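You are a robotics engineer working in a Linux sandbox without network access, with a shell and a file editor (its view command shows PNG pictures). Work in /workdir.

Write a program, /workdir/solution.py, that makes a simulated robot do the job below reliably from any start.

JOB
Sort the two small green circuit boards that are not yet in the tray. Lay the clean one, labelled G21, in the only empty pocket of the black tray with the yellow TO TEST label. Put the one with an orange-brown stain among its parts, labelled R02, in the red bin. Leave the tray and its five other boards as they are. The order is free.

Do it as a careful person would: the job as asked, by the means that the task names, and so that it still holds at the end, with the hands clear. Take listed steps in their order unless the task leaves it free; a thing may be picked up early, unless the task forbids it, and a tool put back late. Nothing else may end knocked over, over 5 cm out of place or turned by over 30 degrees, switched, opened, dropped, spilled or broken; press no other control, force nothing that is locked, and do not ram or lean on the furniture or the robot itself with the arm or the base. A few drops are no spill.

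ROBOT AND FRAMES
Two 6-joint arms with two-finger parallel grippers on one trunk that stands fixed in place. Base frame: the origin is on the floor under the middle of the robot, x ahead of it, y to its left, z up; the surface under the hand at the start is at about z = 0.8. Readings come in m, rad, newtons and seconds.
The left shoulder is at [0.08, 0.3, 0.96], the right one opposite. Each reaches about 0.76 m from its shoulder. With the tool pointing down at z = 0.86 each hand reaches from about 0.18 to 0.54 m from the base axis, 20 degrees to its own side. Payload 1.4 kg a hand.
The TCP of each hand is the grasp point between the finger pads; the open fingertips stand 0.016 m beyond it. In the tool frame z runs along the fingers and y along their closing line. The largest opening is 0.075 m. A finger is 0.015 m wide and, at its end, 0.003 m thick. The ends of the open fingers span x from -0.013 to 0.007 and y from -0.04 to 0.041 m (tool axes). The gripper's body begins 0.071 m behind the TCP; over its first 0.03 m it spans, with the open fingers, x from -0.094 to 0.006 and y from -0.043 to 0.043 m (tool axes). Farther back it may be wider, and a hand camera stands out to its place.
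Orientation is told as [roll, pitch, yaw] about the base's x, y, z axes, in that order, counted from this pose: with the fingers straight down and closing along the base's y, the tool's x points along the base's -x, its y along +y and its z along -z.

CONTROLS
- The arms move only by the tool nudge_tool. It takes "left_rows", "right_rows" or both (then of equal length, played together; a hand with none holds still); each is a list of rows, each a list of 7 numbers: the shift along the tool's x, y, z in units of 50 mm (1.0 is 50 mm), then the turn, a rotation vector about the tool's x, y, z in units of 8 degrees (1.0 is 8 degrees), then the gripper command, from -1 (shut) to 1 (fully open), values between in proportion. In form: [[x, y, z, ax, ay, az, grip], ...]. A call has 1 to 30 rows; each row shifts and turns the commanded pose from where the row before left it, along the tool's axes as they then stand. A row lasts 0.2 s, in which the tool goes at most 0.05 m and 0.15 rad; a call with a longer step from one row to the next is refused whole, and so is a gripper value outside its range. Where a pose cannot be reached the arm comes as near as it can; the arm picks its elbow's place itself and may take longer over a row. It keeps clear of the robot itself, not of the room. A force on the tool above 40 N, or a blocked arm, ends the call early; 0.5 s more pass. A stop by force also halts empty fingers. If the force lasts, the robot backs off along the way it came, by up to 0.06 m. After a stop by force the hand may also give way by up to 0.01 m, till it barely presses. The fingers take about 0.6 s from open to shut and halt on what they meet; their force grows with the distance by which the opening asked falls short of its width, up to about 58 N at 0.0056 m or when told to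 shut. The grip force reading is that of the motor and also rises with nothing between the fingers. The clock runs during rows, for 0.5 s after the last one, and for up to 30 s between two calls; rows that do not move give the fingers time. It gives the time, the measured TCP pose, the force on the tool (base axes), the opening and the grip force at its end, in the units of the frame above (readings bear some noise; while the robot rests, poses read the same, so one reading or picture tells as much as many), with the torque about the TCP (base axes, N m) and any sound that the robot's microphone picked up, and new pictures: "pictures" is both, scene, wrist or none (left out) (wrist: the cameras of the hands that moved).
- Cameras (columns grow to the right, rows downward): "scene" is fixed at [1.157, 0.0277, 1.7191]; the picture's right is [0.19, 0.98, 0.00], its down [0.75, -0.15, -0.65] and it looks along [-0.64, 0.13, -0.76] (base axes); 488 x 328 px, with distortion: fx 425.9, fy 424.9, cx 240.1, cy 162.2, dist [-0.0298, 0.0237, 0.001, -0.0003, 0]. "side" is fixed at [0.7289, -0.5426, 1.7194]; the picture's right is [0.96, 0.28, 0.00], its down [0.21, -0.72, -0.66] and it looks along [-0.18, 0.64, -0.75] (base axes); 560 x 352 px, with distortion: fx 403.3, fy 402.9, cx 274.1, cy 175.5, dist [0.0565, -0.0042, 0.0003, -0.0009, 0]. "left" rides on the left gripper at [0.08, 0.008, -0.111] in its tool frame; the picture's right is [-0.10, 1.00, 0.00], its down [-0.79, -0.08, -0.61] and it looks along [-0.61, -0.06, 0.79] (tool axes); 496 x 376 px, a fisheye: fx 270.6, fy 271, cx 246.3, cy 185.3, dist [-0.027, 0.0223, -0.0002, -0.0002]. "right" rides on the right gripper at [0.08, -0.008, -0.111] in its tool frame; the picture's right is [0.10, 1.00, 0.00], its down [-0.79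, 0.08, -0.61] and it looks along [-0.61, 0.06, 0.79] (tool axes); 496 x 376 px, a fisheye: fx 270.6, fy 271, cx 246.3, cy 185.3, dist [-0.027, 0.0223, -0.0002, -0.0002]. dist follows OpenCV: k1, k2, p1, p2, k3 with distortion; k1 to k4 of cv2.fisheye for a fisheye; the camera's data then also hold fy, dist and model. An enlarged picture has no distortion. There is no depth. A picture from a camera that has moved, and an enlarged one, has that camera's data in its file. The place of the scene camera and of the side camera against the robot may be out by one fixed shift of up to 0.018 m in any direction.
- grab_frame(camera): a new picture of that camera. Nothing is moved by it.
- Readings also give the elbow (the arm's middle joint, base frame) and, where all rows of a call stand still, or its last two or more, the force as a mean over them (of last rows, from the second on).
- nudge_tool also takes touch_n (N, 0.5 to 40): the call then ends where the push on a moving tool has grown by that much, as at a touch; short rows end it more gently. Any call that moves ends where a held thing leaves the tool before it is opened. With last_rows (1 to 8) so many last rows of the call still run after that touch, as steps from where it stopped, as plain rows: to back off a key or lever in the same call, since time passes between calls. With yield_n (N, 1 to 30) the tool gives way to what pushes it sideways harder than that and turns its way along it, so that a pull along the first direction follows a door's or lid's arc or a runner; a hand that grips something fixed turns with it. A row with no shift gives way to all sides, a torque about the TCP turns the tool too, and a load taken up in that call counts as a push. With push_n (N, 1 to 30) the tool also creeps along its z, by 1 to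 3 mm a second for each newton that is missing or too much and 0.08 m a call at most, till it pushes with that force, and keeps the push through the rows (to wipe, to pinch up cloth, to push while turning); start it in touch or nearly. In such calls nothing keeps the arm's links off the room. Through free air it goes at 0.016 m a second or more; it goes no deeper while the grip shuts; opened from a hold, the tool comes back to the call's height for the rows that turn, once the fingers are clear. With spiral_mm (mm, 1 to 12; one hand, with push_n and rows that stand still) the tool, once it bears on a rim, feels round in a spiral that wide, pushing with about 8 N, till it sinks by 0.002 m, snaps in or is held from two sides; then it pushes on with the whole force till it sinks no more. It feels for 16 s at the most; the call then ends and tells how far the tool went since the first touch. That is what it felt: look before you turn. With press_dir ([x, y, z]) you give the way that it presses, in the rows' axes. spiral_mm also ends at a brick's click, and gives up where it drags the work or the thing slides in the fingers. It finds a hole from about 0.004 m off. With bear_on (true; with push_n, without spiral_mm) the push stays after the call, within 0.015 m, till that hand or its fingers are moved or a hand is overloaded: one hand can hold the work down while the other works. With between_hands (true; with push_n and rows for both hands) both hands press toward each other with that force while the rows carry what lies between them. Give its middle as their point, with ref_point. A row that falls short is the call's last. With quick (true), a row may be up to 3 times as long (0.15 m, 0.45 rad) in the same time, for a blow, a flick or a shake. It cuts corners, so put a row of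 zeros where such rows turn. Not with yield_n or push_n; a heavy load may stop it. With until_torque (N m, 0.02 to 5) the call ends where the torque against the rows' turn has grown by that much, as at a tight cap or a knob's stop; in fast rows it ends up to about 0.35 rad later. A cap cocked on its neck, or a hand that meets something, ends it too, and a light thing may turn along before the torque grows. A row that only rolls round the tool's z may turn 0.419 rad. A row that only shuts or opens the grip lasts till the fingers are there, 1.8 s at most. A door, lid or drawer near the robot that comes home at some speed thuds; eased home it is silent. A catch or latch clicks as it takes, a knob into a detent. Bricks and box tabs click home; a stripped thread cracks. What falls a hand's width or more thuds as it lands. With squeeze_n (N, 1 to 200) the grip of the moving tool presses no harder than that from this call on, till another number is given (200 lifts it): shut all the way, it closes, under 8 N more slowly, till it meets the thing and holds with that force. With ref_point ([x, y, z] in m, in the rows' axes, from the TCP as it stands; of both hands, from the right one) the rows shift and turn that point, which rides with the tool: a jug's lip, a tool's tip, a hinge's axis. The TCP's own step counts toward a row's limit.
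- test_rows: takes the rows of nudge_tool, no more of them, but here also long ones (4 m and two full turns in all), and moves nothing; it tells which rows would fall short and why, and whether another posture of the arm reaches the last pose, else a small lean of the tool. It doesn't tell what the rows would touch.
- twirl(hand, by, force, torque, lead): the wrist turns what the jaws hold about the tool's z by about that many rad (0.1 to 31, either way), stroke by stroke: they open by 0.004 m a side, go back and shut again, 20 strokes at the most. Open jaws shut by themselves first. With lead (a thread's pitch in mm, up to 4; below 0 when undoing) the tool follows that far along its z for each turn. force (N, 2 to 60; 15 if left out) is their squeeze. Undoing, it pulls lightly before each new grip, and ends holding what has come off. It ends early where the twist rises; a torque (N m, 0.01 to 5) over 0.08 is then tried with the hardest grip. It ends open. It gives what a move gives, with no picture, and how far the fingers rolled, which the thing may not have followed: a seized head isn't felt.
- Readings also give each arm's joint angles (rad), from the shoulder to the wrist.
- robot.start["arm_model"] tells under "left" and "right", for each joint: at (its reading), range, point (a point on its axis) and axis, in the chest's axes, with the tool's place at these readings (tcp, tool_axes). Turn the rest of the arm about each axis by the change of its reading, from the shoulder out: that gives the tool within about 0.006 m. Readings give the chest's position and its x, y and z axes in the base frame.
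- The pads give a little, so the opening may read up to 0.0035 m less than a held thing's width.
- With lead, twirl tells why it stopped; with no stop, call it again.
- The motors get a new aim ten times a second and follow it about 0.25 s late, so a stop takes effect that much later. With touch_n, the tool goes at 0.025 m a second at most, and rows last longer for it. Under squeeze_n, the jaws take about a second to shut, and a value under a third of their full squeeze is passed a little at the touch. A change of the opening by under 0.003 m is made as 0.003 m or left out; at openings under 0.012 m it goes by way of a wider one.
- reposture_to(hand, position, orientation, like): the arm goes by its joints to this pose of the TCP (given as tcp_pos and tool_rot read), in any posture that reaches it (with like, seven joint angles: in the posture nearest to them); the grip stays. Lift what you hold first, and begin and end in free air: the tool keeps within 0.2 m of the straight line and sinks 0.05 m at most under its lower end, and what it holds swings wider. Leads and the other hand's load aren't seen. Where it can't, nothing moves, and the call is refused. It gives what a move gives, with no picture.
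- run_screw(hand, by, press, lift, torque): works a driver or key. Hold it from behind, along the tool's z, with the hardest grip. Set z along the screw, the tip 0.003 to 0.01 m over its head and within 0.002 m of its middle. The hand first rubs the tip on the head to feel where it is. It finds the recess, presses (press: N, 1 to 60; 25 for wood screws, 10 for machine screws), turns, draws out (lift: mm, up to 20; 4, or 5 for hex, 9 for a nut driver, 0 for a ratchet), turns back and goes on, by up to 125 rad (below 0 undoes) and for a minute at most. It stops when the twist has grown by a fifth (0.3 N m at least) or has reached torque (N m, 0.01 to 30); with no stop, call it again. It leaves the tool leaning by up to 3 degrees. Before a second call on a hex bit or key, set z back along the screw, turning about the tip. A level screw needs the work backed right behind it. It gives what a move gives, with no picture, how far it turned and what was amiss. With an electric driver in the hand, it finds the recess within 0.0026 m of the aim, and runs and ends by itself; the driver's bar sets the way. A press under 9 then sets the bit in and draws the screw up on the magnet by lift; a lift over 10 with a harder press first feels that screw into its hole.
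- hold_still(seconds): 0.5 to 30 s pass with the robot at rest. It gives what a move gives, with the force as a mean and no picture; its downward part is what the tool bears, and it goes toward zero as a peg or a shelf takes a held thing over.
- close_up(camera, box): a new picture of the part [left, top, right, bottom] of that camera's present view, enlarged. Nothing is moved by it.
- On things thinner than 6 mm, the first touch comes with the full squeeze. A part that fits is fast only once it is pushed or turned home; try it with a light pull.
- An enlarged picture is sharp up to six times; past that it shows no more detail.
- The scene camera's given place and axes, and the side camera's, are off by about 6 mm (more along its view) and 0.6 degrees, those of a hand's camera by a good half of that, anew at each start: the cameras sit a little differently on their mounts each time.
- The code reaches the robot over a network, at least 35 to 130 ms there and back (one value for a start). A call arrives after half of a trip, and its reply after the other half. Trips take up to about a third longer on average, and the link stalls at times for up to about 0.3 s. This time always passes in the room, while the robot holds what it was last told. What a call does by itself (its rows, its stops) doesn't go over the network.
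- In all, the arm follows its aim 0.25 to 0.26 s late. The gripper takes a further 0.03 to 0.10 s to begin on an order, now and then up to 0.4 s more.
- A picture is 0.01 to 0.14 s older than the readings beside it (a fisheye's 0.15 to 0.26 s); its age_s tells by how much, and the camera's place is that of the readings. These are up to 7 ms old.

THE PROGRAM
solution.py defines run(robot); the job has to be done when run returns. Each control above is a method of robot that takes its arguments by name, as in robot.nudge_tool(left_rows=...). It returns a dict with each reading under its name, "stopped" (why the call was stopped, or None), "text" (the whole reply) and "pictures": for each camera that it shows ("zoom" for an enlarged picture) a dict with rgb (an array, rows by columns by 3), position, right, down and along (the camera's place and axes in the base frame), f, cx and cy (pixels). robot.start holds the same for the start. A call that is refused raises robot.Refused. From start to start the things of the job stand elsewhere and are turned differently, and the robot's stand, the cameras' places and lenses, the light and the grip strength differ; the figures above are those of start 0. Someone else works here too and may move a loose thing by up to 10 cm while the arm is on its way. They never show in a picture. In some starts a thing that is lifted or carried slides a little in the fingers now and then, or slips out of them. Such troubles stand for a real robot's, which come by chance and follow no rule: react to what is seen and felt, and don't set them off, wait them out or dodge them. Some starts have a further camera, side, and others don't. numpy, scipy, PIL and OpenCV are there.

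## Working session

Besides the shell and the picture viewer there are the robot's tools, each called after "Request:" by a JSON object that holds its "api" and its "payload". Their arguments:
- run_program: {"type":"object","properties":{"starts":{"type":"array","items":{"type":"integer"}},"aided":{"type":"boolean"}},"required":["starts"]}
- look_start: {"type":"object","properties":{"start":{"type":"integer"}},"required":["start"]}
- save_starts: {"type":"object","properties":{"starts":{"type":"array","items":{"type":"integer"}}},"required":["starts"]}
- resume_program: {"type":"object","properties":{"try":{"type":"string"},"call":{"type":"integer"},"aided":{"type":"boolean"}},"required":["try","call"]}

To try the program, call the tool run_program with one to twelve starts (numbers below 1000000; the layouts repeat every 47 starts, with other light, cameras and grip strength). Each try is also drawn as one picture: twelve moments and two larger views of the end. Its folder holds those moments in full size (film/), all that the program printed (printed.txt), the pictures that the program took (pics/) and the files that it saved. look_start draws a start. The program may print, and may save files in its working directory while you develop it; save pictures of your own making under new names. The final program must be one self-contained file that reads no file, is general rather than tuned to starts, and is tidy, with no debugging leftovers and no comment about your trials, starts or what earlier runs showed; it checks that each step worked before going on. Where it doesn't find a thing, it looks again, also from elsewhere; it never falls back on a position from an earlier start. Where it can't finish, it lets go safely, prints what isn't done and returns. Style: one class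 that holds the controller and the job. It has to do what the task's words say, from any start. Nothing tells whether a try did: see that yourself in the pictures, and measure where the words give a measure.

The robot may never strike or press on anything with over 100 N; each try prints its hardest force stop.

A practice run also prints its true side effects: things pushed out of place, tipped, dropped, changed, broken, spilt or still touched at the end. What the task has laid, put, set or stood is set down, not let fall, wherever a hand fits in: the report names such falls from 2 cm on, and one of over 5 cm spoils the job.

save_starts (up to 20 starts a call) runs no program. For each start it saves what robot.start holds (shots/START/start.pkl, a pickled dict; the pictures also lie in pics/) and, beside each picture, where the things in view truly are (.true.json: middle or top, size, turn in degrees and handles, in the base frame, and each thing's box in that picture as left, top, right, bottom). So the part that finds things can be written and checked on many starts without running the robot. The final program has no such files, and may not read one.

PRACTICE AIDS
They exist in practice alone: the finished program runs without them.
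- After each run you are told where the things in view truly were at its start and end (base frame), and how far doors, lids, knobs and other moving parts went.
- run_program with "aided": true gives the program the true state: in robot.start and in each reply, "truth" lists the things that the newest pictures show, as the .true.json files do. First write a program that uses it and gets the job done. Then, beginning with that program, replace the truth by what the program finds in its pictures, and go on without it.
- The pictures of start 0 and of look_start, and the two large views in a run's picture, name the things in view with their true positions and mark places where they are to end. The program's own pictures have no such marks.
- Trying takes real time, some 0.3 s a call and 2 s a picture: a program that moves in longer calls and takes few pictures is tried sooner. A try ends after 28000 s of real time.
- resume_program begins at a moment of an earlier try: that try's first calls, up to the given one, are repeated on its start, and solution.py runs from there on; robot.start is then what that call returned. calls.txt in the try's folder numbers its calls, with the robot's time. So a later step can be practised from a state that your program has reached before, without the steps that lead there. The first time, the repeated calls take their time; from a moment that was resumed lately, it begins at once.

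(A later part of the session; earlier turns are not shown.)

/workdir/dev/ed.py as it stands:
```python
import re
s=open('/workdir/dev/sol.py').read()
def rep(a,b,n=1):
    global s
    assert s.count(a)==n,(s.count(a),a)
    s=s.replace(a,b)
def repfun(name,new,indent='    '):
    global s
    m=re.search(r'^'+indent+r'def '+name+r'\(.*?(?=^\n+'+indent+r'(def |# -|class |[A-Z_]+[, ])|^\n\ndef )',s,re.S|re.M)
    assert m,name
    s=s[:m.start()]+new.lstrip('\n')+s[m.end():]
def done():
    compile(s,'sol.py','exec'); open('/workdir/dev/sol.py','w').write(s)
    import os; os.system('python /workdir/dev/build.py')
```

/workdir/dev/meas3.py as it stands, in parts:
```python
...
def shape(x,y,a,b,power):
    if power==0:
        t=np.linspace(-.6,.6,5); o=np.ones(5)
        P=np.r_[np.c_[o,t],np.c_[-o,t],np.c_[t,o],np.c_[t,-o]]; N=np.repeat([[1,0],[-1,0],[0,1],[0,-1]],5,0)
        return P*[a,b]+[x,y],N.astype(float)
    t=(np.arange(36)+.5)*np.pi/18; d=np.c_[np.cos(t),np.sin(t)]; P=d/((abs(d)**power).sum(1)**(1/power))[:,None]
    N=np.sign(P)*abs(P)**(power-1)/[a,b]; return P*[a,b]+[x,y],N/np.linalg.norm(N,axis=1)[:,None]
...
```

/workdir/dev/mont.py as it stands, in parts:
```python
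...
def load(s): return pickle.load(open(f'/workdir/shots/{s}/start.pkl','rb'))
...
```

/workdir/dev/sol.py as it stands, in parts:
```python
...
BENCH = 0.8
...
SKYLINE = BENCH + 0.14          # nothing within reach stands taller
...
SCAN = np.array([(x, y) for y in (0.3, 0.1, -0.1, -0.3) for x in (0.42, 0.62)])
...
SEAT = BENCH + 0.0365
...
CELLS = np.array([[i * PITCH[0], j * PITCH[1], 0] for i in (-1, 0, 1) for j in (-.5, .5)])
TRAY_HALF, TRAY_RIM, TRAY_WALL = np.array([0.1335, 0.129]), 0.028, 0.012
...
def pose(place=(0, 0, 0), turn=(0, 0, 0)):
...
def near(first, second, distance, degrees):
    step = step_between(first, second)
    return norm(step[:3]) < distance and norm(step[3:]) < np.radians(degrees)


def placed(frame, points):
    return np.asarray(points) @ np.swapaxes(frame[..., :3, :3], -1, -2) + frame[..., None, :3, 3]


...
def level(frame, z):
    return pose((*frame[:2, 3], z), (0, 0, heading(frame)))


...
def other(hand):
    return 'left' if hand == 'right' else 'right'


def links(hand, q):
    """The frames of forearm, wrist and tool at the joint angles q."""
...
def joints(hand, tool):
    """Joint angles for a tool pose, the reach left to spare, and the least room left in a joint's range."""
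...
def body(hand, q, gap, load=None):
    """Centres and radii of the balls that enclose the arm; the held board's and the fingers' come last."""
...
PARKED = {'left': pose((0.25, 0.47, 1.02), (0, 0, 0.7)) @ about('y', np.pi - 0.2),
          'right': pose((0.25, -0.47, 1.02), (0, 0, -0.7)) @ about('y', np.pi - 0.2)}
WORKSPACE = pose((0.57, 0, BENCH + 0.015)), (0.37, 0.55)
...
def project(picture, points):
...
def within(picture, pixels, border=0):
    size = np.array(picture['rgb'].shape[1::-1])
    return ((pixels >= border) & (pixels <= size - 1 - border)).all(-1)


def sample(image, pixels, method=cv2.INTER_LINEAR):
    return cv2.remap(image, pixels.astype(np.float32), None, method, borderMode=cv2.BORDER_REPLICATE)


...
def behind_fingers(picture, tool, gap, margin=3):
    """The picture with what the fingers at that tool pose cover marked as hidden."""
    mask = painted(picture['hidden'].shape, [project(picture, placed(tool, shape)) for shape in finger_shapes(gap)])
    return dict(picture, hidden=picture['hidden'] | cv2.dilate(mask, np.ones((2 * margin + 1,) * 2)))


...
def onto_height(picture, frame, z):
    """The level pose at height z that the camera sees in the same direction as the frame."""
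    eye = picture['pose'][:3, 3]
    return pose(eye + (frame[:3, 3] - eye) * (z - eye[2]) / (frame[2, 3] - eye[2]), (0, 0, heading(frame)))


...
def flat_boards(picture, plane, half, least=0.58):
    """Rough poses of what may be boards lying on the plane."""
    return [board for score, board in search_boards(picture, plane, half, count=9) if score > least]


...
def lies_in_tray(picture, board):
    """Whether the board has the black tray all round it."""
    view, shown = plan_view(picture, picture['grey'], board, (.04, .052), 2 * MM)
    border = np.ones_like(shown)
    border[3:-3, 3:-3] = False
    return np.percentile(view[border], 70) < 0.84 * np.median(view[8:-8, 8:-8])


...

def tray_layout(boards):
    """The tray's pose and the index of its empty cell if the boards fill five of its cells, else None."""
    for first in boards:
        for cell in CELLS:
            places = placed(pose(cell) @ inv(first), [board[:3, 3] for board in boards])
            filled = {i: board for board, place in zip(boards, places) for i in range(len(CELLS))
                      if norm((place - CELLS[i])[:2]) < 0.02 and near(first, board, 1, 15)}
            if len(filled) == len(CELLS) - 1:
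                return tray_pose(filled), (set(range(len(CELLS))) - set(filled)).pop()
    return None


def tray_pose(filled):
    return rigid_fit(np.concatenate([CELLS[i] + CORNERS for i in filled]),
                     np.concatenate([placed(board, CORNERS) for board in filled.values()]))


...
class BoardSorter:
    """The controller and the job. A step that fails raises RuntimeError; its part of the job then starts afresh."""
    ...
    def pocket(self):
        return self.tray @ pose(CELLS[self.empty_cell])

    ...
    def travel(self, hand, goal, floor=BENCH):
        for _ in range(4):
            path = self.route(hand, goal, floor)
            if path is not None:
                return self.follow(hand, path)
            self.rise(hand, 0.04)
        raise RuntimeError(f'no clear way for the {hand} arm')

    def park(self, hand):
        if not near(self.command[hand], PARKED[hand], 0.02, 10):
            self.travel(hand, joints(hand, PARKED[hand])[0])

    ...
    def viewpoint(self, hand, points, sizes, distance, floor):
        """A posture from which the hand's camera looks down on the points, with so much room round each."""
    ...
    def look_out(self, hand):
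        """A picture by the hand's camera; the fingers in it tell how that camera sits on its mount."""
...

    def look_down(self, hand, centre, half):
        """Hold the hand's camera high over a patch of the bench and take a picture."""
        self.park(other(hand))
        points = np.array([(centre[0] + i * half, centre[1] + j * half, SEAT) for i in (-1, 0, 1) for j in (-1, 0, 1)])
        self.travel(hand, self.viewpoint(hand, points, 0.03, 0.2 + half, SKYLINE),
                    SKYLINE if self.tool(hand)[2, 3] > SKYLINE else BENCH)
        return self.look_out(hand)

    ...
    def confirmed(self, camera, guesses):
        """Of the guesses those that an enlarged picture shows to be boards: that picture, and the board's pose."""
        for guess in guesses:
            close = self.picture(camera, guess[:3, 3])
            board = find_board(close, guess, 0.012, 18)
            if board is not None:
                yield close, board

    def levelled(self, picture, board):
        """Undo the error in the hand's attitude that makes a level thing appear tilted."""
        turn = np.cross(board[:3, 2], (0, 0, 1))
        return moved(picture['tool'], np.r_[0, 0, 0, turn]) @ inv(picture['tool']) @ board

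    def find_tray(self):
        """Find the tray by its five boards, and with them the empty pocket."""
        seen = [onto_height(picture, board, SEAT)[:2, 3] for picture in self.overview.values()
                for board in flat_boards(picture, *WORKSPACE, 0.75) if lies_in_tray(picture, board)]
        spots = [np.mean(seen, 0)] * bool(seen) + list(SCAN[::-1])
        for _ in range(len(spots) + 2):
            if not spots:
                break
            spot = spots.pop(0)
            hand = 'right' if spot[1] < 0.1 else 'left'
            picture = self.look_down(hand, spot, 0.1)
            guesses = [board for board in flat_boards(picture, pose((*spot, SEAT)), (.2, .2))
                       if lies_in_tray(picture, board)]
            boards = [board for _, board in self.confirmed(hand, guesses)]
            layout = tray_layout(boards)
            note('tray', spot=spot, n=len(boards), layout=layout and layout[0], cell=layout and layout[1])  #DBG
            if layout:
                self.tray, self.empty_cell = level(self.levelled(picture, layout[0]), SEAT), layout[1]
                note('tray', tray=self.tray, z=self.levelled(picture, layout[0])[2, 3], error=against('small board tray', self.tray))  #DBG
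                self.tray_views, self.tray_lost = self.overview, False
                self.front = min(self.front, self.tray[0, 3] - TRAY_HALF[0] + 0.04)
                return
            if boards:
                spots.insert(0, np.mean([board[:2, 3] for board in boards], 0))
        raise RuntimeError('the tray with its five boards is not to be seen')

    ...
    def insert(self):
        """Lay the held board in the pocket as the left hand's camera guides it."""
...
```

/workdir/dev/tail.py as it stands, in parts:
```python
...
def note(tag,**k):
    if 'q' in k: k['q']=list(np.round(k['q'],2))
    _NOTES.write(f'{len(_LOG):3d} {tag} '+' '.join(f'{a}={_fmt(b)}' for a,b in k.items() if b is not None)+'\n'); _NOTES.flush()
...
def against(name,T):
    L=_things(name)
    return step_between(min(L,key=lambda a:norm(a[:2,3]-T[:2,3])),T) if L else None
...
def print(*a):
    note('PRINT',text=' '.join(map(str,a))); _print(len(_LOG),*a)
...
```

```bash
cd /workdir/dev; cat > e14.py <<'EOF'
from ed import *
repfun('tray_layout','''
def tray_layouts(boards):
    """The ways in which as many of the boards as can be fill a tray's cells, each as the boards by cell."""
    layouts = []
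    for first in boards:
        for cell in CELLS:
            places = placed(pose(cell) @ inv(first), [board[:3, 3] for board in boards])
            layouts.append({i: board for board, place in zip(boards, places) for i in range(len(CELLS))
                            if norm((place - CELLS[i])[:2]) < 0.02 and near(first, board, 1, 15)})
    return [filled for filled in layouts if len(filled) == max(map(len, layouts))]
''',indent='')
repfun('look_down','''
    def look_down(self, hand, centre, half, marks=()):
        """Hold the hand's camera high over a patch of the bench, with the marks in plain view, and take a picture."""
        self.park(other(hand))
        grid = [(centre[0] + i * half, centre[1] + j * half) for i in (-1, 0, 1) for j in (-1, 0, 1)]
        points = np.insert(grid + list(marks), 2, SEAT, 1)
        sizes = np.r_[[0.03] * len(grid), [0.045] * len(marks)]
        self.travel(hand, self.viewpoint(hand, points, sizes, 0.2 + half, SKYLINE),
                    SKYLINE if self.tool(hand)[2, 3] > SKYLINE else BENCH)
        return self.look_out(hand)
''')
repfun('find_tray','''
    def look_for_tray(self, spot, marks):
        """The tray's pose by a look at the spot, and the cells in which no board is seen; None if there is no tray."""
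        hand = 'right' if spot[1] < 0.1 else 'left'
        picture = self.look_down(hand, spot, 0.1, marks)
        guesses = [board for board in flat_boards(picture, pose((*spot, SEAT)), (.2, .2))
                   if lies_in_tray(picture, board)]
        layouts = tray_layouts([board for _, board in self.confirmed(hand, guesses)])
        if not layouts:
            return None, []
        filled = self.random.choice(layouts)
        note('tray', spot=spot, filled=list(filled), z=self.levelled(picture, tray_pose(filled))[2, 3])  #DBG
        return level(self.levelled(picture, tray_pose(filled)), SEAT), [i for i in range(len(CELLS)) if i not in filled]

    def find_tray(self):
        """Find the tray by its five boards, and with them the empty pocket."""
        seen = [onto_height(picture, board, SEAT)[:2, 3] for picture in self.overview.values()
                for board in flat_boards(picture, *WORKSPACE, 0.75) if lies_in_tray(picture, board)]
        looks = [(np.mean(seen, 0), seen)] if seen else []
        for spot, marks in looks + [(spot, []) for spot in SCAN[::-1]]:
            for _ in range(3):
                tray, vacant = self.look_for_tray(spot, marks)
                if tray is None:
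                    break
                if self.empty_cell is None and len(vacant) == 1:
                    self.empty_cell = vacant[0]
                if self.empty_cell is not None and vacant in ([], [self.empty_cell]):
                    self.tray, self.tray_views, self.tray_lost = tray, self.overview, False
                    note('tray', tray=self.tray, error=against('small board tray', self.tray))  #DBG
                    self.front = min(self.front, tray[0, 3] - TRAY_HALF[0] + 0.04)
                    return
                spot, marks = tray[:2, 3], placed(tray, np.r_[CELLS, CELLS[2 * vacant]])[:, :2]
        raise RuntimeError('the tray with its five boards is not to be seen')
''')
done()
EOF
python e14.py
cat > occl.py <<'EOF'
import pickle,numpy as np,sol,time
from sol import *
sol.note=lambda *a,**k:None
class R:
    Refused=KeyError
    start=pickle.load(open('/workdir/shots/3/start.pkl','rb'))
b=BoardSorter(R); got={}
b.park=lambda h:None; b.look_out=lambda h:None
b.command['left']=PARKED['left']
b.balls=lambda hand,load=None: body(hand,joints(hand,PARKED[hand])[0],.075)
b.travel=lambda h,q,f: got.update(q=q)
pts=np.array([(x,y,0) for x in np.linspace(-.025,.025,5) for y in np.linspace(-.04,.04,7)])
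def occ(tray):
    tool=links('right',got['q'])[2]
    pic=dict(b.lenses['right'],pose=tool@b.mount['right']); pic['hidden']=np.zeros(pic['rgb'].shape[:2],np.uint8)
    pic=behind_fingers(pic,tool,.075)
    out=[]
    for c in CELLS:
        px=project(pic,placed(tray@pose(c),pts)); out.append(1-(within(pic,px)&(sample(pic['hidden'],px[None])[0]==0)).mean())
    return np.array(out),pic['pose'][:3,3]
rng=np.random.default_rng(1)
for x in (.5,.57,.64,.68,.71):
  for y in (-.18,-.25,-.32):
    tray=pose((x,y,SEAT),(0,0,np.pi)); cells=placed(tray,CELLS)[:,:2]; empty=4
    full=[i for i in range(6) if i!=empty]; seen=cells[full]+rng.normal(size=2)*.008
    line=f'{x} {y}'
    for name,args in (('old',(seen.mean(0),.1)),('new',(seen.mean(0),.1,list(seen))),('retry',(tray[:2,3],.1,cells[list(range(6))+2*[0,4]]))):
        b.look_down('right',*args); o,e=occ(tray); line+=f' | {name} {o[full].max():.2f} z{e[2]:.2f}'
    print(line,flush=True)
print(placed(tray,CELLS))
EOF
python occl.py
```

```text
1539 lines
unused: []
0.5 -0.18 | old 0.31 z1.16 | new 0.20 z1.17 | retry 0.17 z1.16
0.5 -0.25 | old 0.11 z1.16 | new 0.09 z1.17 | retry 0.17 z1.16
0.5 -0.32 | old 0.49 z1.16 | new 0.14 z1.17 | retry 0.17 z1.16
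0.57 -0.18 | old 0.20 z1.16 | new 0.17 z1.17 | retry 0.17 z1.16
0.57 -0.25 | old 0.17 z1.16 | new 0.03 z1.17 | retry 0.17 z1.16
0.57 -0.32 | old 0.49 z1.16 | new 0.14 z1.16 | retry 0.17 z1.16
0.64 -0.18 | old 0.14 z1.15 | new 0.03 z1.16 | retry 0.17 z1.16
0.64 -0.25 | old 0.20 z1.15 | new 0.00 z1.16 | retry 0.11 z1.16
0.64 -0.32 | old 0.37 z1.16 | new 0.09 z1.16 | retry 0.11 z1.15
0.68 -0.18 | old 0.09 z1.15 | new 0.03 z1.15 | retry 0.11 z1.15
0.68 -0.25 | old 0.09 z1.14 | new 0.06 z1.15 | retry 0.11 z1.15
0.68 -0.32 | old 0.23 z1.15 | new 0.23 z1.15 | retry 0.11 z1.16
0.71 -0.18 | old 0.00 z1.16 | new 0.17 z1.15 | retry 0.14 z1.14
0.71 -0.25 | old 0.06 z1.14 | new 0.03 z1.15 | retry 0.11 z1.14
0.71 -0.32 | old 0.23 z1.17 | new 0.11 z1.14 | retry 0.11 z1.16
[[ 0.7839  -0.26825  0.8365 ]
 [ 0.7839  -0.37175  0.8365 ]
 [ 0.71    -0.26825  0.8365 ]
 [ 0.71    -0.37175  0.8365 ]
 [ 0.6361  -0.26825  0.8365 ]
 [ 0.6361  -0.37175  0.8365 ]]
```

Request:
{"api": "run_program", "payload": {"starts": [39,86,47,48,51,52,53,54,55,56,57,58], "aided": true}}

```text
start 39: the program ran to its end; ended at 206 s after 159 calls; force stops 0; side effects: none; picture: runs/022_start39/film.png
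truly, at the start (base frame, m): circuit board middle [0.593, -0.115, 0.808], turned 110.0 degrees; feed tray free pocket top [0.606, -0.248, 0.832], turned 180.0 degrees; circuit board middle [0.552, 0.092, 0.805], turned -104.0 degrees; reject bin middle [0.779, 0.188, 0.862], turned 82.0 degrees; circuit board middle [0.607, -0.352, 0.837], turned 180.0 degrees; small board tray middle [0.68, -0.3, 0.832], turned 180.0 degrees; circuit board middle [0.68, -0.351, 0.837], turned -180.0 degrees; circuit board middle [0.68, -0.248, 0.837], turned 180.0 degrees; rework mat middle [0.59, -0.05, 0.801], turned -180.0 degrees; nest brush middle [0.72, 0.38, 0.824], turned -168.0 degrees; circuit board middle [0.753, -0.351, 0.837], turned -180.0 degrees; circuit board middle [0.754, -0.249, 0.837], turned 180.0 degrees
truly, at the end (base frame, m): circuit board middle [0.606, -0.249, 0.837], turned 180.0 degrees; feed tray free pocket top [0.606, -0.249, 0.832], turned -180.0 degrees; circuit board middle [0.76, 0.194, 0.809], turned -68.0 degrees; reject bin middle [0.779, 0.188, 0.863], turned 82.0 degrees; circuit board middle [0.607, -0.353, 0.837], turned -180.0 degrees; near tester start button middle [0.602, -0.732, 0.931], slid to -0.0 (shut 0.0, open 0.004)
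truly, parts that move: near tester start button slides from 0 (shut) to 4 (open) mm: -0 at the start, -0 to -0 on the way, -0 at the end; main switch turns from 0 (shut) to 90 (open) degrees: 90 at the start, 90 to 90 on the way, 90 at the end; tray clamp air switch turns from 0 (shut) to 90 (open) degrees: 0 at the start, 0 to 0 on the way, 0 at the end; near tester probe nest slides from 0 (shut) to 4 (open) mm: -0 at the start, -0 to -0 on the way, -0 at the end; spray bottle trigger turns from 0 (shut) to 20 (open) degrees: -0 at the start, -0 to -0 on the way, -0 at the end
calls 160 pictures 88 real 324 s cpu 38

start 86: the program ran to its end; ended at 248 s after 173 calls; force stops 0; side effects: none; picture: runs/022_start86/film.png
truly, at the start (base frame, m): circuit board middle [0.593, -0.115, 0.808], turned 110.0 degrees; feed tray free pocket top [0.606, -0.248, 0.832], turned 180.0 degrees; circuit board middle [0.552, 0.092, 0.805], turned -104.0 degrees; reject bin middle [0.779, 0.188, 0.862], turned 82.0 degrees; circuit board middle [0.607, -0.352, 0.837], turned 180.0 degrees; small board tray middle [0.68, -0.3, 0.832], turned 180.0 degrees; circuit board middle [0.68, -0.351, 0.837], turned -180.0 degrees; circuit board middle [0.68, -0.248, 0.837], turned 180.0 degrees; rework mat middle [0.59, -0.05, 0.801], turned -180.0 degrees; nest brush middle [0.72, 0.38, 0.824], turned -168.0 degrees; circuit board middle [0.753, -0.351, 0.837], turned -180.0 degrees; circuit board middle [0.754, -0.249, 0.837], turned 180.0 degrees
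truly, at the end (base frame, m): circuit board middle [0.605, -0.249, 0.837], turned -180.0 degrees; feed tray free pocket top [0.606, -0.249, 0.832], turned -180.0 degrees; circuit board middle [0.725, 0.198, 0.809], turned -92.0 degrees; reject bin middle [0.779, 0.188, 0.863], turned 82.0 degrees; circuit board middle [0.607, -0.353, 0.837], turned -180.0 degrees; near tester start button middle [0.602, -0.732, 0.931], slid to -0.0 (shut 0.0, open 0.004)
truly, parts that move: near tester start button slides from 0 (shut) to 4 (open) mm: -0 at the start, -0 to -0 on the way, -0 at the end; main switch turns from 0 (shut) to 90 (open) degrees: 90 at the start, 90 to 90 on the way, 90 at the end; tray clamp air switch turns from 0 (shut) to 90 (open) degrees: 0 at the start, 0 to 0 on the way, 0 at the end; near tester probe nest slides from 0 (shut) to 4 (open) mm: -0 at the start, -0 to -0 on the way, -0 at the end; near tester power switch turns from 0 (shut) to 90 (open) degrees: 90 at the start, 90 to 90 on the way, 90 at the end; spray bottle trigger turns from 0 (shut) to 20 (open) degrees: -0 at the start, -0 to -0 on the way, -0 at the end
30 Trouble: the board is not where it was.
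calls 174 pictures 93 real 387 s cpu 47

start 47: the program ran to its end; ended at 238 s after 165 calls; force stops 0; side effects: none; picture: runs/022_start47/film.png
truly, at the start (base frame, m): circuit board middle [0.647, 0.118, 0.808], turned -108.0 degrees; feed tray free pocket top [0.63, -0.148, 0.832], turned 180.0 degrees; circuit board middle [0.414, 0.176, 0.805], turned -63.0 degrees; reject bin middle [0.728, 0.313, 0.862], turned -69.0 degrees; circuit board middle [0.631, -0.252, 0.837], turned 180.0 degrees; circuit board middle [0.704, -0.251, 0.837], turned -180.0 degrees; small board tray middle [0.704, -0.2, 0.832], turned 180.0 degrees; rework mat middle [0.614, 0.05, 0.801], turned 180.0 degrees; circuit board middle [0.704, -0.148, 0.837], turned 180.0 degrees; circuit board middle [0.777, -0.251, 0.837], turned -180.0 degrees; circuit board middle [0.778, -0.149, 0.837], turned 180.0 degrees; nest brush middle [0.77, 0.48, 0.824], turned -168.0 degrees; near tester start button middle [0.652, -0.632, 0.931], slid to -0.0 (shut 0.0, open 0.004)
truly, at the end (base frame, m): circuit board middle [0.63, -0.146, 0.837], turned 180.0 degrees; feed tray free pocket top [0.63, -0.148, 0.832], turned -180.0 degrees; circuit board middle [0.695, 0.283, 0.809], turned -69.0 degrees; reject bin middle [0.728, 0.313, 0.863], turned -69.0 degrees; near tester start button middle [0.652, -0.632, 0.931], slid to -0.0 (shut 0.0, open 0.004)
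truly, parts that move: near tester start button slides from 0 (shut) to 4 (open) mm: -0 at the start, -0 to -0 on the way, -0 at the end; main switch turns from 0 (shut) to 90 (open) degrees: 90 at the start, 90 to 90 on the way, 90 at the end; tray clamp air switch turns from 0 (shut) to 90 (open) degrees: 0 at the start, 0 to 0 on the way, 0 at the end; spray bottle trigger turns from 0 (shut) to 20 (open) degrees: -0 at the start, -0 to -0 on the way, -0 at the end
25 Trouble: the board is not where it was.
calls 166 pictures 90 real 388 s cpu 52

start 48: the program ran to its end; ended at 281 s after 178 calls; force stops 0; side effects: none; picture: runs/022_start48/film.png
truly, at the start (base frame, m): circuit board middle [0.577, 0.002, 0.808], turned -86.0 degrees; feed tray free pocket top [0.629, -0.248, 0.832], turned 180.0 degrees; circuit board middle [0.444, 0.118, 0.805], turned 122.0 degrees; reject bin middle [0.72, 0.195, 0.862], turned -71.0 degrees; circuit board middle [0.63, -0.352, 0.837], turned 180.0 degrees; nest brush middle [0.67, 0.38, 0.824], turned -168.0 degrees; small board tray middle [0.703, -0.3, 0.832], turned 180.0 degrees; circuit board middle [0.703, -0.351, 0.837], turned -180.0 degrees; circuit board middle [0.703, -0.248, 0.837], turned 180.0 degrees; rework mat middle [0.613, -0.05, 0.801], turned -180.0 degrees; circuit board middle [0.776, -0.351, 0.837], turned -180.0 degrees; circuit board middle [0.777, -0.249, 0.837], turned 180.0 degrees; sponge middle [0.83, 0.38, 0.816]
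truly, at the end (base frame, m): circuit board middle [0.628, -0.248, 0.837], turned -180.0 degrees; feed tray free pocket top [0.629, -0.249, 0.832], turned -180.0 degrees; circuit board middle [0.725, 0.189, 0.809], turned 29.0 degrees; reject bin middle [0.72, 0.195, 0.863], turned -72.0 degrees; near tester start button middle [0.552, -0.732, 0.931], slid to -0.0 (shut 0.0, open 0.004); near tester reset button middle [0.552, -0.778, 0.931], slid to -0.0 (shut 0.0, open 0.004); circuit board middle [0.63, -0.352, 0.837], turned -180.0 degrees; near tester power switch middle [0.616, -0.723, 0.936], turned to 90.0 degrees (shut 0.0, open 90.0)
truly, parts that move: near tester start button slides from 0 (shut) to 4 (open) mm: -0 at the start, -0 to -0 on the way, -0 at the end; near tester reset button slides from 0 (shut) to 4 (open) mm: -0 at the start, -0 to -0 on the way, -0 at the end; near tester power switch turns from 0 (shut) to 90 (open) degrees: 90 at the start, 90 to 90 on the way, 90 at the end; main switch turns from 0 (shut) to 90 (open) degrees: 90 at the start, 90 to 90 on the way, 90 at the end; tray clamp air switch turns from 0 (shut) to 90 (open) degrees: 0 at the start, 0 to 0 on the way, 0 at the end; spray bottle trigger turns from 0 (shut) to 20 (open) degrees: -0 at the start, -0 to -0 on the way, -0 at the end; near tester probe nest slides from 0 (shut) to 4 (open) mm: -0 at the start, -0 to -0 on the way, -0 at the end
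28 Trouble: the board is not where it was.
121 Trouble: the board slipped out of the fingers.
calls 179 pictures 91 real 428 s cpu 62

start 51: the program ran to its end; ended at 195 s after 143 calls; force stops 0; side effects: none; picture: runs/022_start51/film.png
truly, at the start (base frame, m): circuit board middle [0.563, 0.051, 0.808], turned 17.0 degrees; feed tray free pocket top [0.496, -0.19, 0.832], turned 180.0 degrees; circuit board middle [0.384, 0.184, 0.805], turned 114.0 degrees; reject bin middle [0.571, 0.258, 0.862], turned 27.0 degrees; circuit board middle [0.497, -0.294, 0.837], turned 180.0 degrees; circuit board middle [0.57, -0.293, 0.837], turned -180.0 degrees; small board tray middle [0.57, -0.242, 0.832], turned 180.0 degrees; circuit board middle [0.57, -0.19, 0.837], turned 180.0 degrees; circuit board middle [0.643, -0.293, 0.837], turned -180.0 degrees; circuit board middle [0.644, -0.191, 0.837], turned 180.0 degrees; rework mat middle [0.48, 0.008, 0.801], turned 180.0 degrees; nest brush middle [0.72, 0.48, 0.824], turned -168.0 degrees; near tester start button middle [0.602, -0.632, 0.931], slid to -0.0 (shut 0.0, open 0.004); near tester power switch middle [0.666, -0.623, 0.936], turned to 90.0 degrees (shut 0.0, open 90.0); near tester reset button middle [0.602, -0.678, 0.931], slid to -0.0 (shut 0.0, open 0.004)
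truly, at the end (base frame, m): circuit board middle [0.497, -0.189, 0.837], turned -180.0 degrees; feed tray free pocket top [0.496, -0.191, 0.832], turned -180.0 degrees; circuit board middle [0.553, 0.263, 0.809], turned 116.0 degrees; reject bin middle [0.571, 0.258, 0.863], turned 27.0 degrees; circuit board middle [0.497, -0.295, 0.837], turned -180.0 degrees; near tester start button middle [0.602, -0.632, 0.931], slid to -0.0 (shut 0.0, open 0.004); circuit board middle [0.57, -0.294, 0.837], turned -180.0 degrees; near tester reset button middle [0.602, -0.678, 0.931], slid to -0.0 (shut 0.0, open 0.004); small board tray middle [0.57, -0.243, 0.832], turned -180.0 degrees; near tester power switch middle [0.666, -0.623, 0.936], turned to 90.0 degrees (shut 0.0, open 90.0)
truly, parts that move: near tester start button slides from 0 (shut) to 4 (open) mm: -0 at the start, -0 to -0 on the way, -0 at the end; near tester power switch turns from 0 (shut) to 90 (open) degrees: 90 at the start, 90 to 90 on the way, 90 at the end; near tester reset button slides from 0 (shut) to 4 (open) mm: -0 at the start, -0 to -0 on the way, -0 at the end; tray clamp air switch turns from 0 (shut) to 90 (open) degrees: 0 at the start, 0 to 0 on the way, 0 at the end
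calls 144 pictures 74 real 305 s cpu 42

start 52: the program ran to its end; ended at 160 s after 116 calls; force stops 0; side effects: none; picture: runs/022_start52/film.png
truly, at the start (base frame, m): circuit board middle [0.58, 0.001, 0.808], turned 177.0 degrees; feed tray free pocket top [0.576, -0.198, 0.832], turned 180.0 degrees; circuit board middle [0.378, 0.228, 0.805], turned 20.0 degrees; reject bin middle [0.807, 0.11, 0.862], turned 6.0 degrees; circuit board middle [0.577, -0.302, 0.837], turned 180.0 degrees; circuit board middle [0.65, -0.301, 0.837], turned -180.0 degrees; small board tray middle [0.65, -0.25, 0.832], turned 180.0 degrees; circuit board middle [0.65, -0.198, 0.837], turned 180.0 degrees; circuit board middle [0.723, -0.301, 0.837], turned -180.0 degrees; circuit board middle [0.724, -0.199, 0.837], turned 180.0 degrees; rework mat middle [0.56, 0.0, 0.801], turned -180.0 degrees; nest brush middle [0.72, 0.43, 0.824], turned -168.0 degrees; near tester start button middle [0.602, -0.682, 0.931], slid to -0.0 (shut 0.0, open 0.004)
truly, at the end (base frame, m): circuit board middle [0.575, -0.196, 0.837], turned 179.0 degrees; feed tray free pocket top [0.576, -0.198, 0.832], turned -180.0 degrees; circuit board middle [0.832, 0.096, 0.809], turned 157.0 degrees; reject bin middle [0.807, 0.111, 0.863], turned 5.0 degrees; circuit board middle [0.577, -0.302, 0.837], turned 180.0 degrees; near tester start button middle [0.602, -0.682, 0.931], slid to -0.0 (shut 0.0, open 0.004); near tester reset button middle [0.602, -0.728, 0.931], slid to -0.0 (shut 0.0, open 0.004)
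truly, parts that move: near tester start button slides from 0 (shut) to 4 (open) mm: -0 at the start, -0 to -0 on the way, -0 at the end; near tester reset button slides from 0 (shut) to 4 (open) mm: -0 at the start, -0 to -0 on the way, -0 at the end; main switch turns from 0 (shut) to 90 (open) degrees: 90 at the start, 90 to 90 on the way, 90 at the end; tray clamp air switch turns from 0 (shut) to 90 (open) degrees: 0 at the start, 0 to 0 on the way, 0 at the end; spray bottle trigger turns from 0 (shut) to 20 (open) degrees: -0 at the start, -0 to -0 on the way, -0 at the end
calls 117 pictures 68 real 272 s cpu 40

start 53: the program ran to its end; ended at 197 s after 146 calls; force stops 0; side effects: none; picture: runs/022_start53/film.png
truly, at the start (base frame, m): circuit board middle [0.416, 0.056, 0.808], turned 76.0 degrees; feed tray free pocket top [0.496, -0.145, 0.832], turned 180.0 degrees; circuit board middle [0.379, 0.201, 0.805], turned 62.0 degrees; reject bin middle [0.569, 0.285, 0.862], turned -91.0 degrees; circuit board middle [0.497, -0.249, 0.837], turned 180.0 degrees; circuit board middle [0.57, -0.248, 0.837], turned -180.0 degrees; small board tray middle [0.57, -0.197, 0.832], turned 180.0 degrees; circuit board middle [0.57, -0.145, 0.837], turned 180.0 degrees; circuit board middle [0.643, -0.248, 0.837], turned -180.0 degrees; circuit board middle [0.644, -0.146, 0.837], turned 180.0 degrees; rework mat middle [0.48, 0.053, 0.801], turned -180.0 degrees; near tester start button middle [0.602, -0.682, 0.931], slid to -0.0 (shut 0.0, open 0.004); nest brush middle [0.72, 0.43, 0.824], turned -168.0 degrees
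truly, at the end (base frame, m): circuit board middle [0.496, -0.145, 0.837], turned 180.0 degrees; feed tray free pocket top [0.496, -0.146, 0.832], turned -180.0 degrees; circuit board middle [0.507, 0.289, 0.809], turned -174.0 degrees; reject bin middle [0.569, 0.285, 0.863], turned -91.0 degrees; circuit board middle [0.497, -0.249, 0.837], turned 180.0 degrees; near tester start button middle [0.602, -0.682, 0.931], slid to -0.0 (shut 0.0, open 0.004); circuit board middle [0.57, -0.249, 0.837], turned -180.0 degrees; near tester reset button middle [0.602, -0.728, 0.931], slid to -0.0 (shut 0.0, open 0.004)
truly, parts that move: near tester start button slides from 0 (shut) to 4 (open) mm: -0 at the start, -0 to -0 on the way, -0 at the end; near tester reset button slides from 0 (shut) to 4 (open) mm: -0 at the start, -0 to -0 on the way, -0 at the end
calls 147 pictures 77 real 328 s cpu 42

start 54: the program ran to its end; ended at 140 s after 104 calls; force stops 0; side effects: none; picture: runs/022_start54/film.png
truly, at the start (base frame, m): circuit board middle [0.452, -0.135, 0.808], turned -136.0 degrees; feed tray free pocket top [0.496, -0.32, 0.832], turned 180.0 degrees; circuit board middle [0.366, 0.123, 0.805], turned 69.0 degrees; reject bin middle [0.609, 0.163, 0.862], turned 46.0 degrees; circuit board middle [0.497, -0.424, 0.837], turned 180.0 degrees; circuit board middle [0.57, -0.32, 0.837], turned 180.0 degrees; small board tray middle [0.57, -0.372, 0.832], turned 180.0 degrees; rework mat middle [0.48, -0.122, 0.801], turned -180.0 degrees; circuit board middle [0.57, -0.423, 0.837], turned -180.0 degrees; circuit board middle [0.644, -0.321, 0.837], turned 180.0 degrees; circuit board middle [0.643, -0.423, 0.837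], turned -180.0 degrees; nest brush middle [0.72, 0.38, 0.824], turned -168.0 degrees
truly, at the end (base frame, m): circuit board middle [0.495, -0.319, 0.837], turned -180.0 degrees; feed tray free pocket top [0.496, -0.32, 0.832], turned -180.0 degrees; circuit board middle [0.587, 0.171, 0.809], turned 133.0 degrees; reject bin middle [0.609, 0.163, 0.863], turned 46.0 degrees; circuit board middle [0.497, -0.424, 0.837], turned 180.0 degrees; circuit board middle [0.57, -0.424, 0.837], turned -180.0 degrees; small board tray middle [0.57, -0.372, 0.832], turned -180.0 degrees; circuit board middle [0.57, -0.32, 0.837], turned 180.0 degrees; circuit board middle [0.644, -0.424, 0.837], turned -179.0 degrees; near tester start button middle [0.602, -0.732, 0.931], slid to -0.0 (shut 0.0, open 0.004)
truly, parts that move: near tester start button slides from 0 (shut) to 4 (open) mm: -0 at the start, -0 to -0 on the way, -0 at the end; near tester power switch turns from 0 (shut) to 90 (open) degrees: 90 at the start, 90 to 90 on the way, 90 at the end; near tester reset button slides from 0 (shut) to 4 (open) mm: -0 at the start, -0 to -0 on the way, -0 at the end
calls 105 pictures 59 real 234 s cpu 30

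start 55: the program ran to its end; ended at 322 s after 224 calls; force stops 0; side effects: none; picture: runs/022_start55/film.png
truly, at the start (base frame, m): circuit board middle [0.518, 0.021, 0.808], turned 21.0 degrees; feed tray free pocket top [0.496, -0.166, 0.832], turned 180.0 degrees; circuit board middle [0.407, 0.302, 0.805], turned -4.0 degrees; reject bin middle [0.563, 0.335, 0.862], turned -10.0 degrees; circuit board middle [0.497, -0.27, 0.837], turned 180.0 degrees; circuit board middle [0.57, -0.269, 0.837], turned -180.0 degrees; small board tray middle [0.57, -0.218, 0.832], turned 180.0 degrees; circuit board middle [0.57, -0.166, 0.837], turned 180.0 degrees; circuit board middle [0.643, -0.269, 0.837], turned -180.0 degrees; circuit board middle [0.644, -0.167, 0.837], turned 180.0 degrees; rework mat middle [0.48, 0.032, 0.801], turned -180.0 degrees; nest brush middle [0.72, 0.43, 0.824], turned -168.0 degrees; near tester start button middle [0.602, -0.682, 0.931], slid to -0.0 (shut 0.0, open 0.004)
truly, at the end (base frame, m): circuit board middle [0.496, -0.164, 0.837], turned 180.0 degrees; feed tray free pocket top [0.496, -0.166, 0.832], turned -180.0 degrees; circuit board middle [0.543, 0.267, 0.809], turned -11.0 degrees; reject bin middle [0.546, 0.267, 0.863], turned -10.0 degrees; circuit board middle [0.497, -0.27, 0.837], turned 180.0 degrees; circuit board middle [0.57, -0.269, 0.837], turned -180.0 degrees; near tester start button middle [0.602, -0.682, 0.931], slid to -0.0 (shut 0.0, open 0.004); small board tray middle [0.57, -0.218, 0.832], turned -180.0 degrees
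truly, parts that move: near tester start button slides from 0 (shut) to 4 (open) mm: -0 at the start, -0 to -0 on the way, -0 at the end
103 Trouble: the board slipped out of the fingers.
122 Trouble: the board is not where it was.
141 Trouble: the board is not where it was.
calls 225 pictures 116 real 493 s cpu 72

start 56: the program ran to its end; ended at 550 s after 350 calls; force stops 0; side effects: none; picture: runs/022_start56/film.png
truly, at the start (base frame, m): circuit board middle [0.699, 0.079, 0.808], turned -139.0 degrees; feed tray free pocket top [0.666, -0.148, 0.832], turned 180.0 degrees; circuit board middle [0.588, 0.253, 0.805], turned -44.0 degrees; reject bin middle [0.821, 0.279, 0.862], turned 116.0 degrees; circuit board middle [0.667, -0.252, 0.837], turned 180.0 degrees; circuit board middle [0.74, -0.251, 0.837], turned -180.0 degrees; small board tray middle [0.74, -0.2, 0.832], turned 180.0 degrees; rework mat middle [0.65, 0.05, 0.801], turned 180.0 degrees; nest brush middle [0.72, 0.48, 0.824], turned -168.0 degrees; circuit board middle [0.74, -0.148, 0.837], turned 180.0 degrees; near tester start button middle [0.602, -0.632, 0.931], slid to -0.0 (shut 0.0, open 0.004); near tester power switch middle [0.666, -0.623, 0.936], turned to 90.0 degrees (shut 0.0, open 90.0); circuit board middle [0.813, -0.251, 0.837], turned -180.0 degrees; near tester reset button middle [0.602, -0.678, 0.931], slid to -0.0 (shut 0.0, open 0.004); circuit board middle [0.814, -0.149, 0.837], turned 180.0 degrees
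truly, at the end (base frame, m): circuit board middle [0.665, -0.147, 0.837], turned 180.0 degrees; feed tray free pocket top [0.666, -0.149, 0.832], turned -180.0 degrees; circuit board middle [0.824, 0.267, 0.809], turned -54.0 degrees; reject bin middle [0.821, 0.279, 0.863], turned 116.0 degrees; near tester start button middle [0.602, -0.632, 0.931], slid to -0.0 (shut 0.0, open 0.004); near tester reset button middle [0.602, -0.678, 0.931], slid to -0.0 (shut 0.0, open 0.004)
truly, parts that move: near tester start button slides from 0 (shut) to 4 (open) mm: -0 at the start, -0 to -0 on the way, -0 at the end; near tester power switch turns from 0 (shut) to 90 (open) degrees: 90 at the start, 90 to 90 on the way, 90 at the end; near tester reset button slides from 0 (shut) to 4 (open) mm: -0 at the start, -0 to -0 on the way, -0 at the end; main switch turns from 0 (shut) to 90 (open) degrees: 90 at the start, 90 to 90 on the way, 90 at the end; tray clamp air switch turns from 0 (shut) to 90 (open) degrees: 0 at the start, 0 to 0 on the way, 0 at the end; near tester probe nest slides from 0 (shut) to 4 (open) mm: -0 at the start, -0 to -0 on the way, -0 at the end; spray bottle trigger turns from 0 (shut) to 20 (open) degrees: -0 at the start, -0 to -0 on the way, -0 at the end
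72 Trouble: the board is not where it was.
94 Trouble: the fingers do not get round the board.
116 Trouble: the fingers do not get round the board.
142 Trouble: the fingers do not get round the board.
170 Trouble: the board slipped out of the fingers.
233 Trouble: the board slipped out of the fingers.
259 Trouble: the board slipped out of the fingers.
calls 351 pictures 162 real 725 s cpu 87

start 57: the program ran to its end; ended at 177 s after 131 calls; force stops 0; side effects: none; picture: runs/022_start57/film.png
truly, at the start (base frame, m): circuit board middle [0.345, -0.035, 0.808], turned -65.0 degrees; feed tray free pocket top [0.439, -0.298, 0.832], turned 180.0 degrees; circuit board middle [0.295, 0.167, 0.805], turned 104.0 degrees; reject bin middle [0.704, 0.069, 0.862], turned -125.0 degrees; circuit board middle [0.44, -0.402, 0.837], turned 180.0 degrees; circuit board middle [0.513, -0.298, 0.837], turned 180.0 degrees; small board tray middle [0.513, -0.35, 0.832], turned 180.0 degrees; circuit board middle [0.513, -0.401, 0.837], turned -180.0 degrees; circuit board middle [0.587, -0.299, 0.837], turned 180.0 degrees; circuit board middle [0.586, -0.401, 0.837], turned -180.0 degrees; rework mat middle [0.423, -0.1, 0.801], turned -180.0 degrees; nest brush middle [0.62, 0.33, 0.824], turned -168.0 degrees; sponge middle [0.78, 0.33, 0.816]
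truly, at the end (base frame, m): circuit board middle [0.44, -0.297, 0.837], turned -180.0 degrees; feed tray free pocket top [0.439, -0.299, 0.832], turned -180.0 degrees; circuit board middle [0.697, 0.079, 0.809], turned 165.0 degrees; reject bin middle [0.704, 0.069, 0.863], turned -125.0 degrees; circuit board middle [0.44, -0.403, 0.837], turned -180.0 degrees; circuit board middle [0.512, -0.402, 0.837], turned -180.0 degrees; small board tray middle [0.513, -0.351, 0.832], turned -180.0 degrees; circuit board middle [0.513, -0.299, 0.837], turned 180.0 degrees; circuit board middle [0.586, -0.402, 0.837], turned -179.0 degrees; circuit board middle [0.587, -0.299, 0.837], turned 180.0 degrees; nest brush middle [0.62, 0.33, 0.824], turned -168.0 degrees; near tester power switch middle [0.566, -0.773, 0.936], turned to 90.0 degrees (shut 0.0, open 90.0)
truly, parts that move: near tester power switch turns from 0 (shut) to 90 (open) degrees: 90 at the start, 90 to 90 on the way, 90 at the end; main switch turns from 0 (shut) to 90 (open) degrees: 90 at the start, 90 to 90 on the way, 90 at the end; tray clamp air switch turns from 0 (shut) to 90 (open) degrees: 0 at the start, 0 to 0 on the way, 0 at the end; spray bottle trigger turns from 0 (shut) to 20 (open) degrees: -0 at the start, -0 to -0 on the way, -0 at the end; near tester start button slides from 0 (shut) to 4 (open) mm: -0 at the start, -0 to -0 on the way, -0 at the end; near tester reset button slides from 0 (shut) to 4 (open) mm: -0 at the start, -0 to -0 on the way, -0 at the end
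75 Trouble: the board slipped out of the fingers.
calls 132 pictures 71 real 282 s cpu 35

start 58: the program ran to its end; ended at 238 s after 141 calls; force stops 0; side effects: none; picture: runs/022_start58/film.png
truly, at the start (base frame, m): circuit board middle [0.53, 0.044, 0.808], turned 2.0 degrees; feed tray free pocket top [0.565, -0.198, 0.832], turned 180.0 degrees; circuit board middle [0.358, 0.104, 0.805], turned 137.0 degrees; reject bin middle [0.779, 0.216, 0.862], turned 6.0 degrees; circuit board middle [0.566, -0.302, 0.837], turned 180.0 degrees; circuit board middle [0.639, -0.301, 0.837], turned -180.0 degrees; small board tray middle [0.639, -0.25, 0.832], turned 180.0 degrees; nest brush middle [0.62, 0.43, 0.824], turned -168.0 degrees; circuit board middle [0.639, -0.198, 0.837], turned 180.0 degrees; circuit board middle [0.712, -0.301, 0.837], turned -180.0 degrees; circuit board middle [0.713, -0.199, 0.837], turned 180.0 degrees; rework mat middle [0.549, 0.0, 0.801], turned -180.0 degrees; near tester start button middle [0.502, -0.682, 0.931], slid to -0.0 (shut 0.0, open 0.004); sponge middle [0.78, 0.43, 0.816]; near tester power switch middle [0.566, -0.673, 0.936], turned to 90.0 degrees (shut 0.0, open 90.0); near tester reset button middle [0.502, -0.728, 0.931], slid to -0.0 (shut 0.0, open 0.004)
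truly, at the end (base frame, m): circuit board middle [0.566, -0.199, 0.837], turned -180.0 degrees; feed tray free pocket top [0.565, -0.2, 0.832], turned -180.0 degrees; circuit board middle [0.756, 0.157, 0.809], turned -126.0 degrees; reject bin middle [0.779, 0.216, 0.863], turned 6.0 degrees; near tester start button middle [0.502, -0.682, 0.931], slid to -0.0 (shut 0.0, open 0.004); near tester reset button middle [0.502, -0.728, 0.931], slid to -0.0 (shut 0.0, open 0.004); near tester power switch middle [0.566, -0.673, 0.936], turned to 90.0 degrees (shut 0.0, open 90.0); circuit board middle [0.566, -0.303, 0.837], turned -180.0 degrees; nest brush middle [0.62, 0.43, 0.824], turned -168.0 degrees
truly, parts that move: near tester start button slides from 0 (shut) to 4 (open) mm: -0 at the start, -0 to -0 on the way, -0 at the end; near tester power switch turns from 0 (shut) to 90 (open) degrees: 90 at the start, 90 to 90 on the way, 90 at the end; near tester reset button slides from 0 (shut) to 4 (open) mm: -0 at the start, -0 to -0 on the way, -0 at the end; main switch turns from 0 (shut) to 90 (open) degrees: 90 at the start, 90 to 90 on the way, 90 at the end; tray clamp air switch turns from 0 (shut) to 90 (open) degrees: 0 at the start, 0 to 0 on the way, 0 at the end; near tester probe nest slides from 0 (shut) to 4 (open) mm: -0 at the start, -0 to -0 on the way, -0 at the end
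42 Trouble: the board slipped out of the fingers.
60 Trouble: the board is not where it was.
calls 142 pictures 75 real 394 s cpu 67
```

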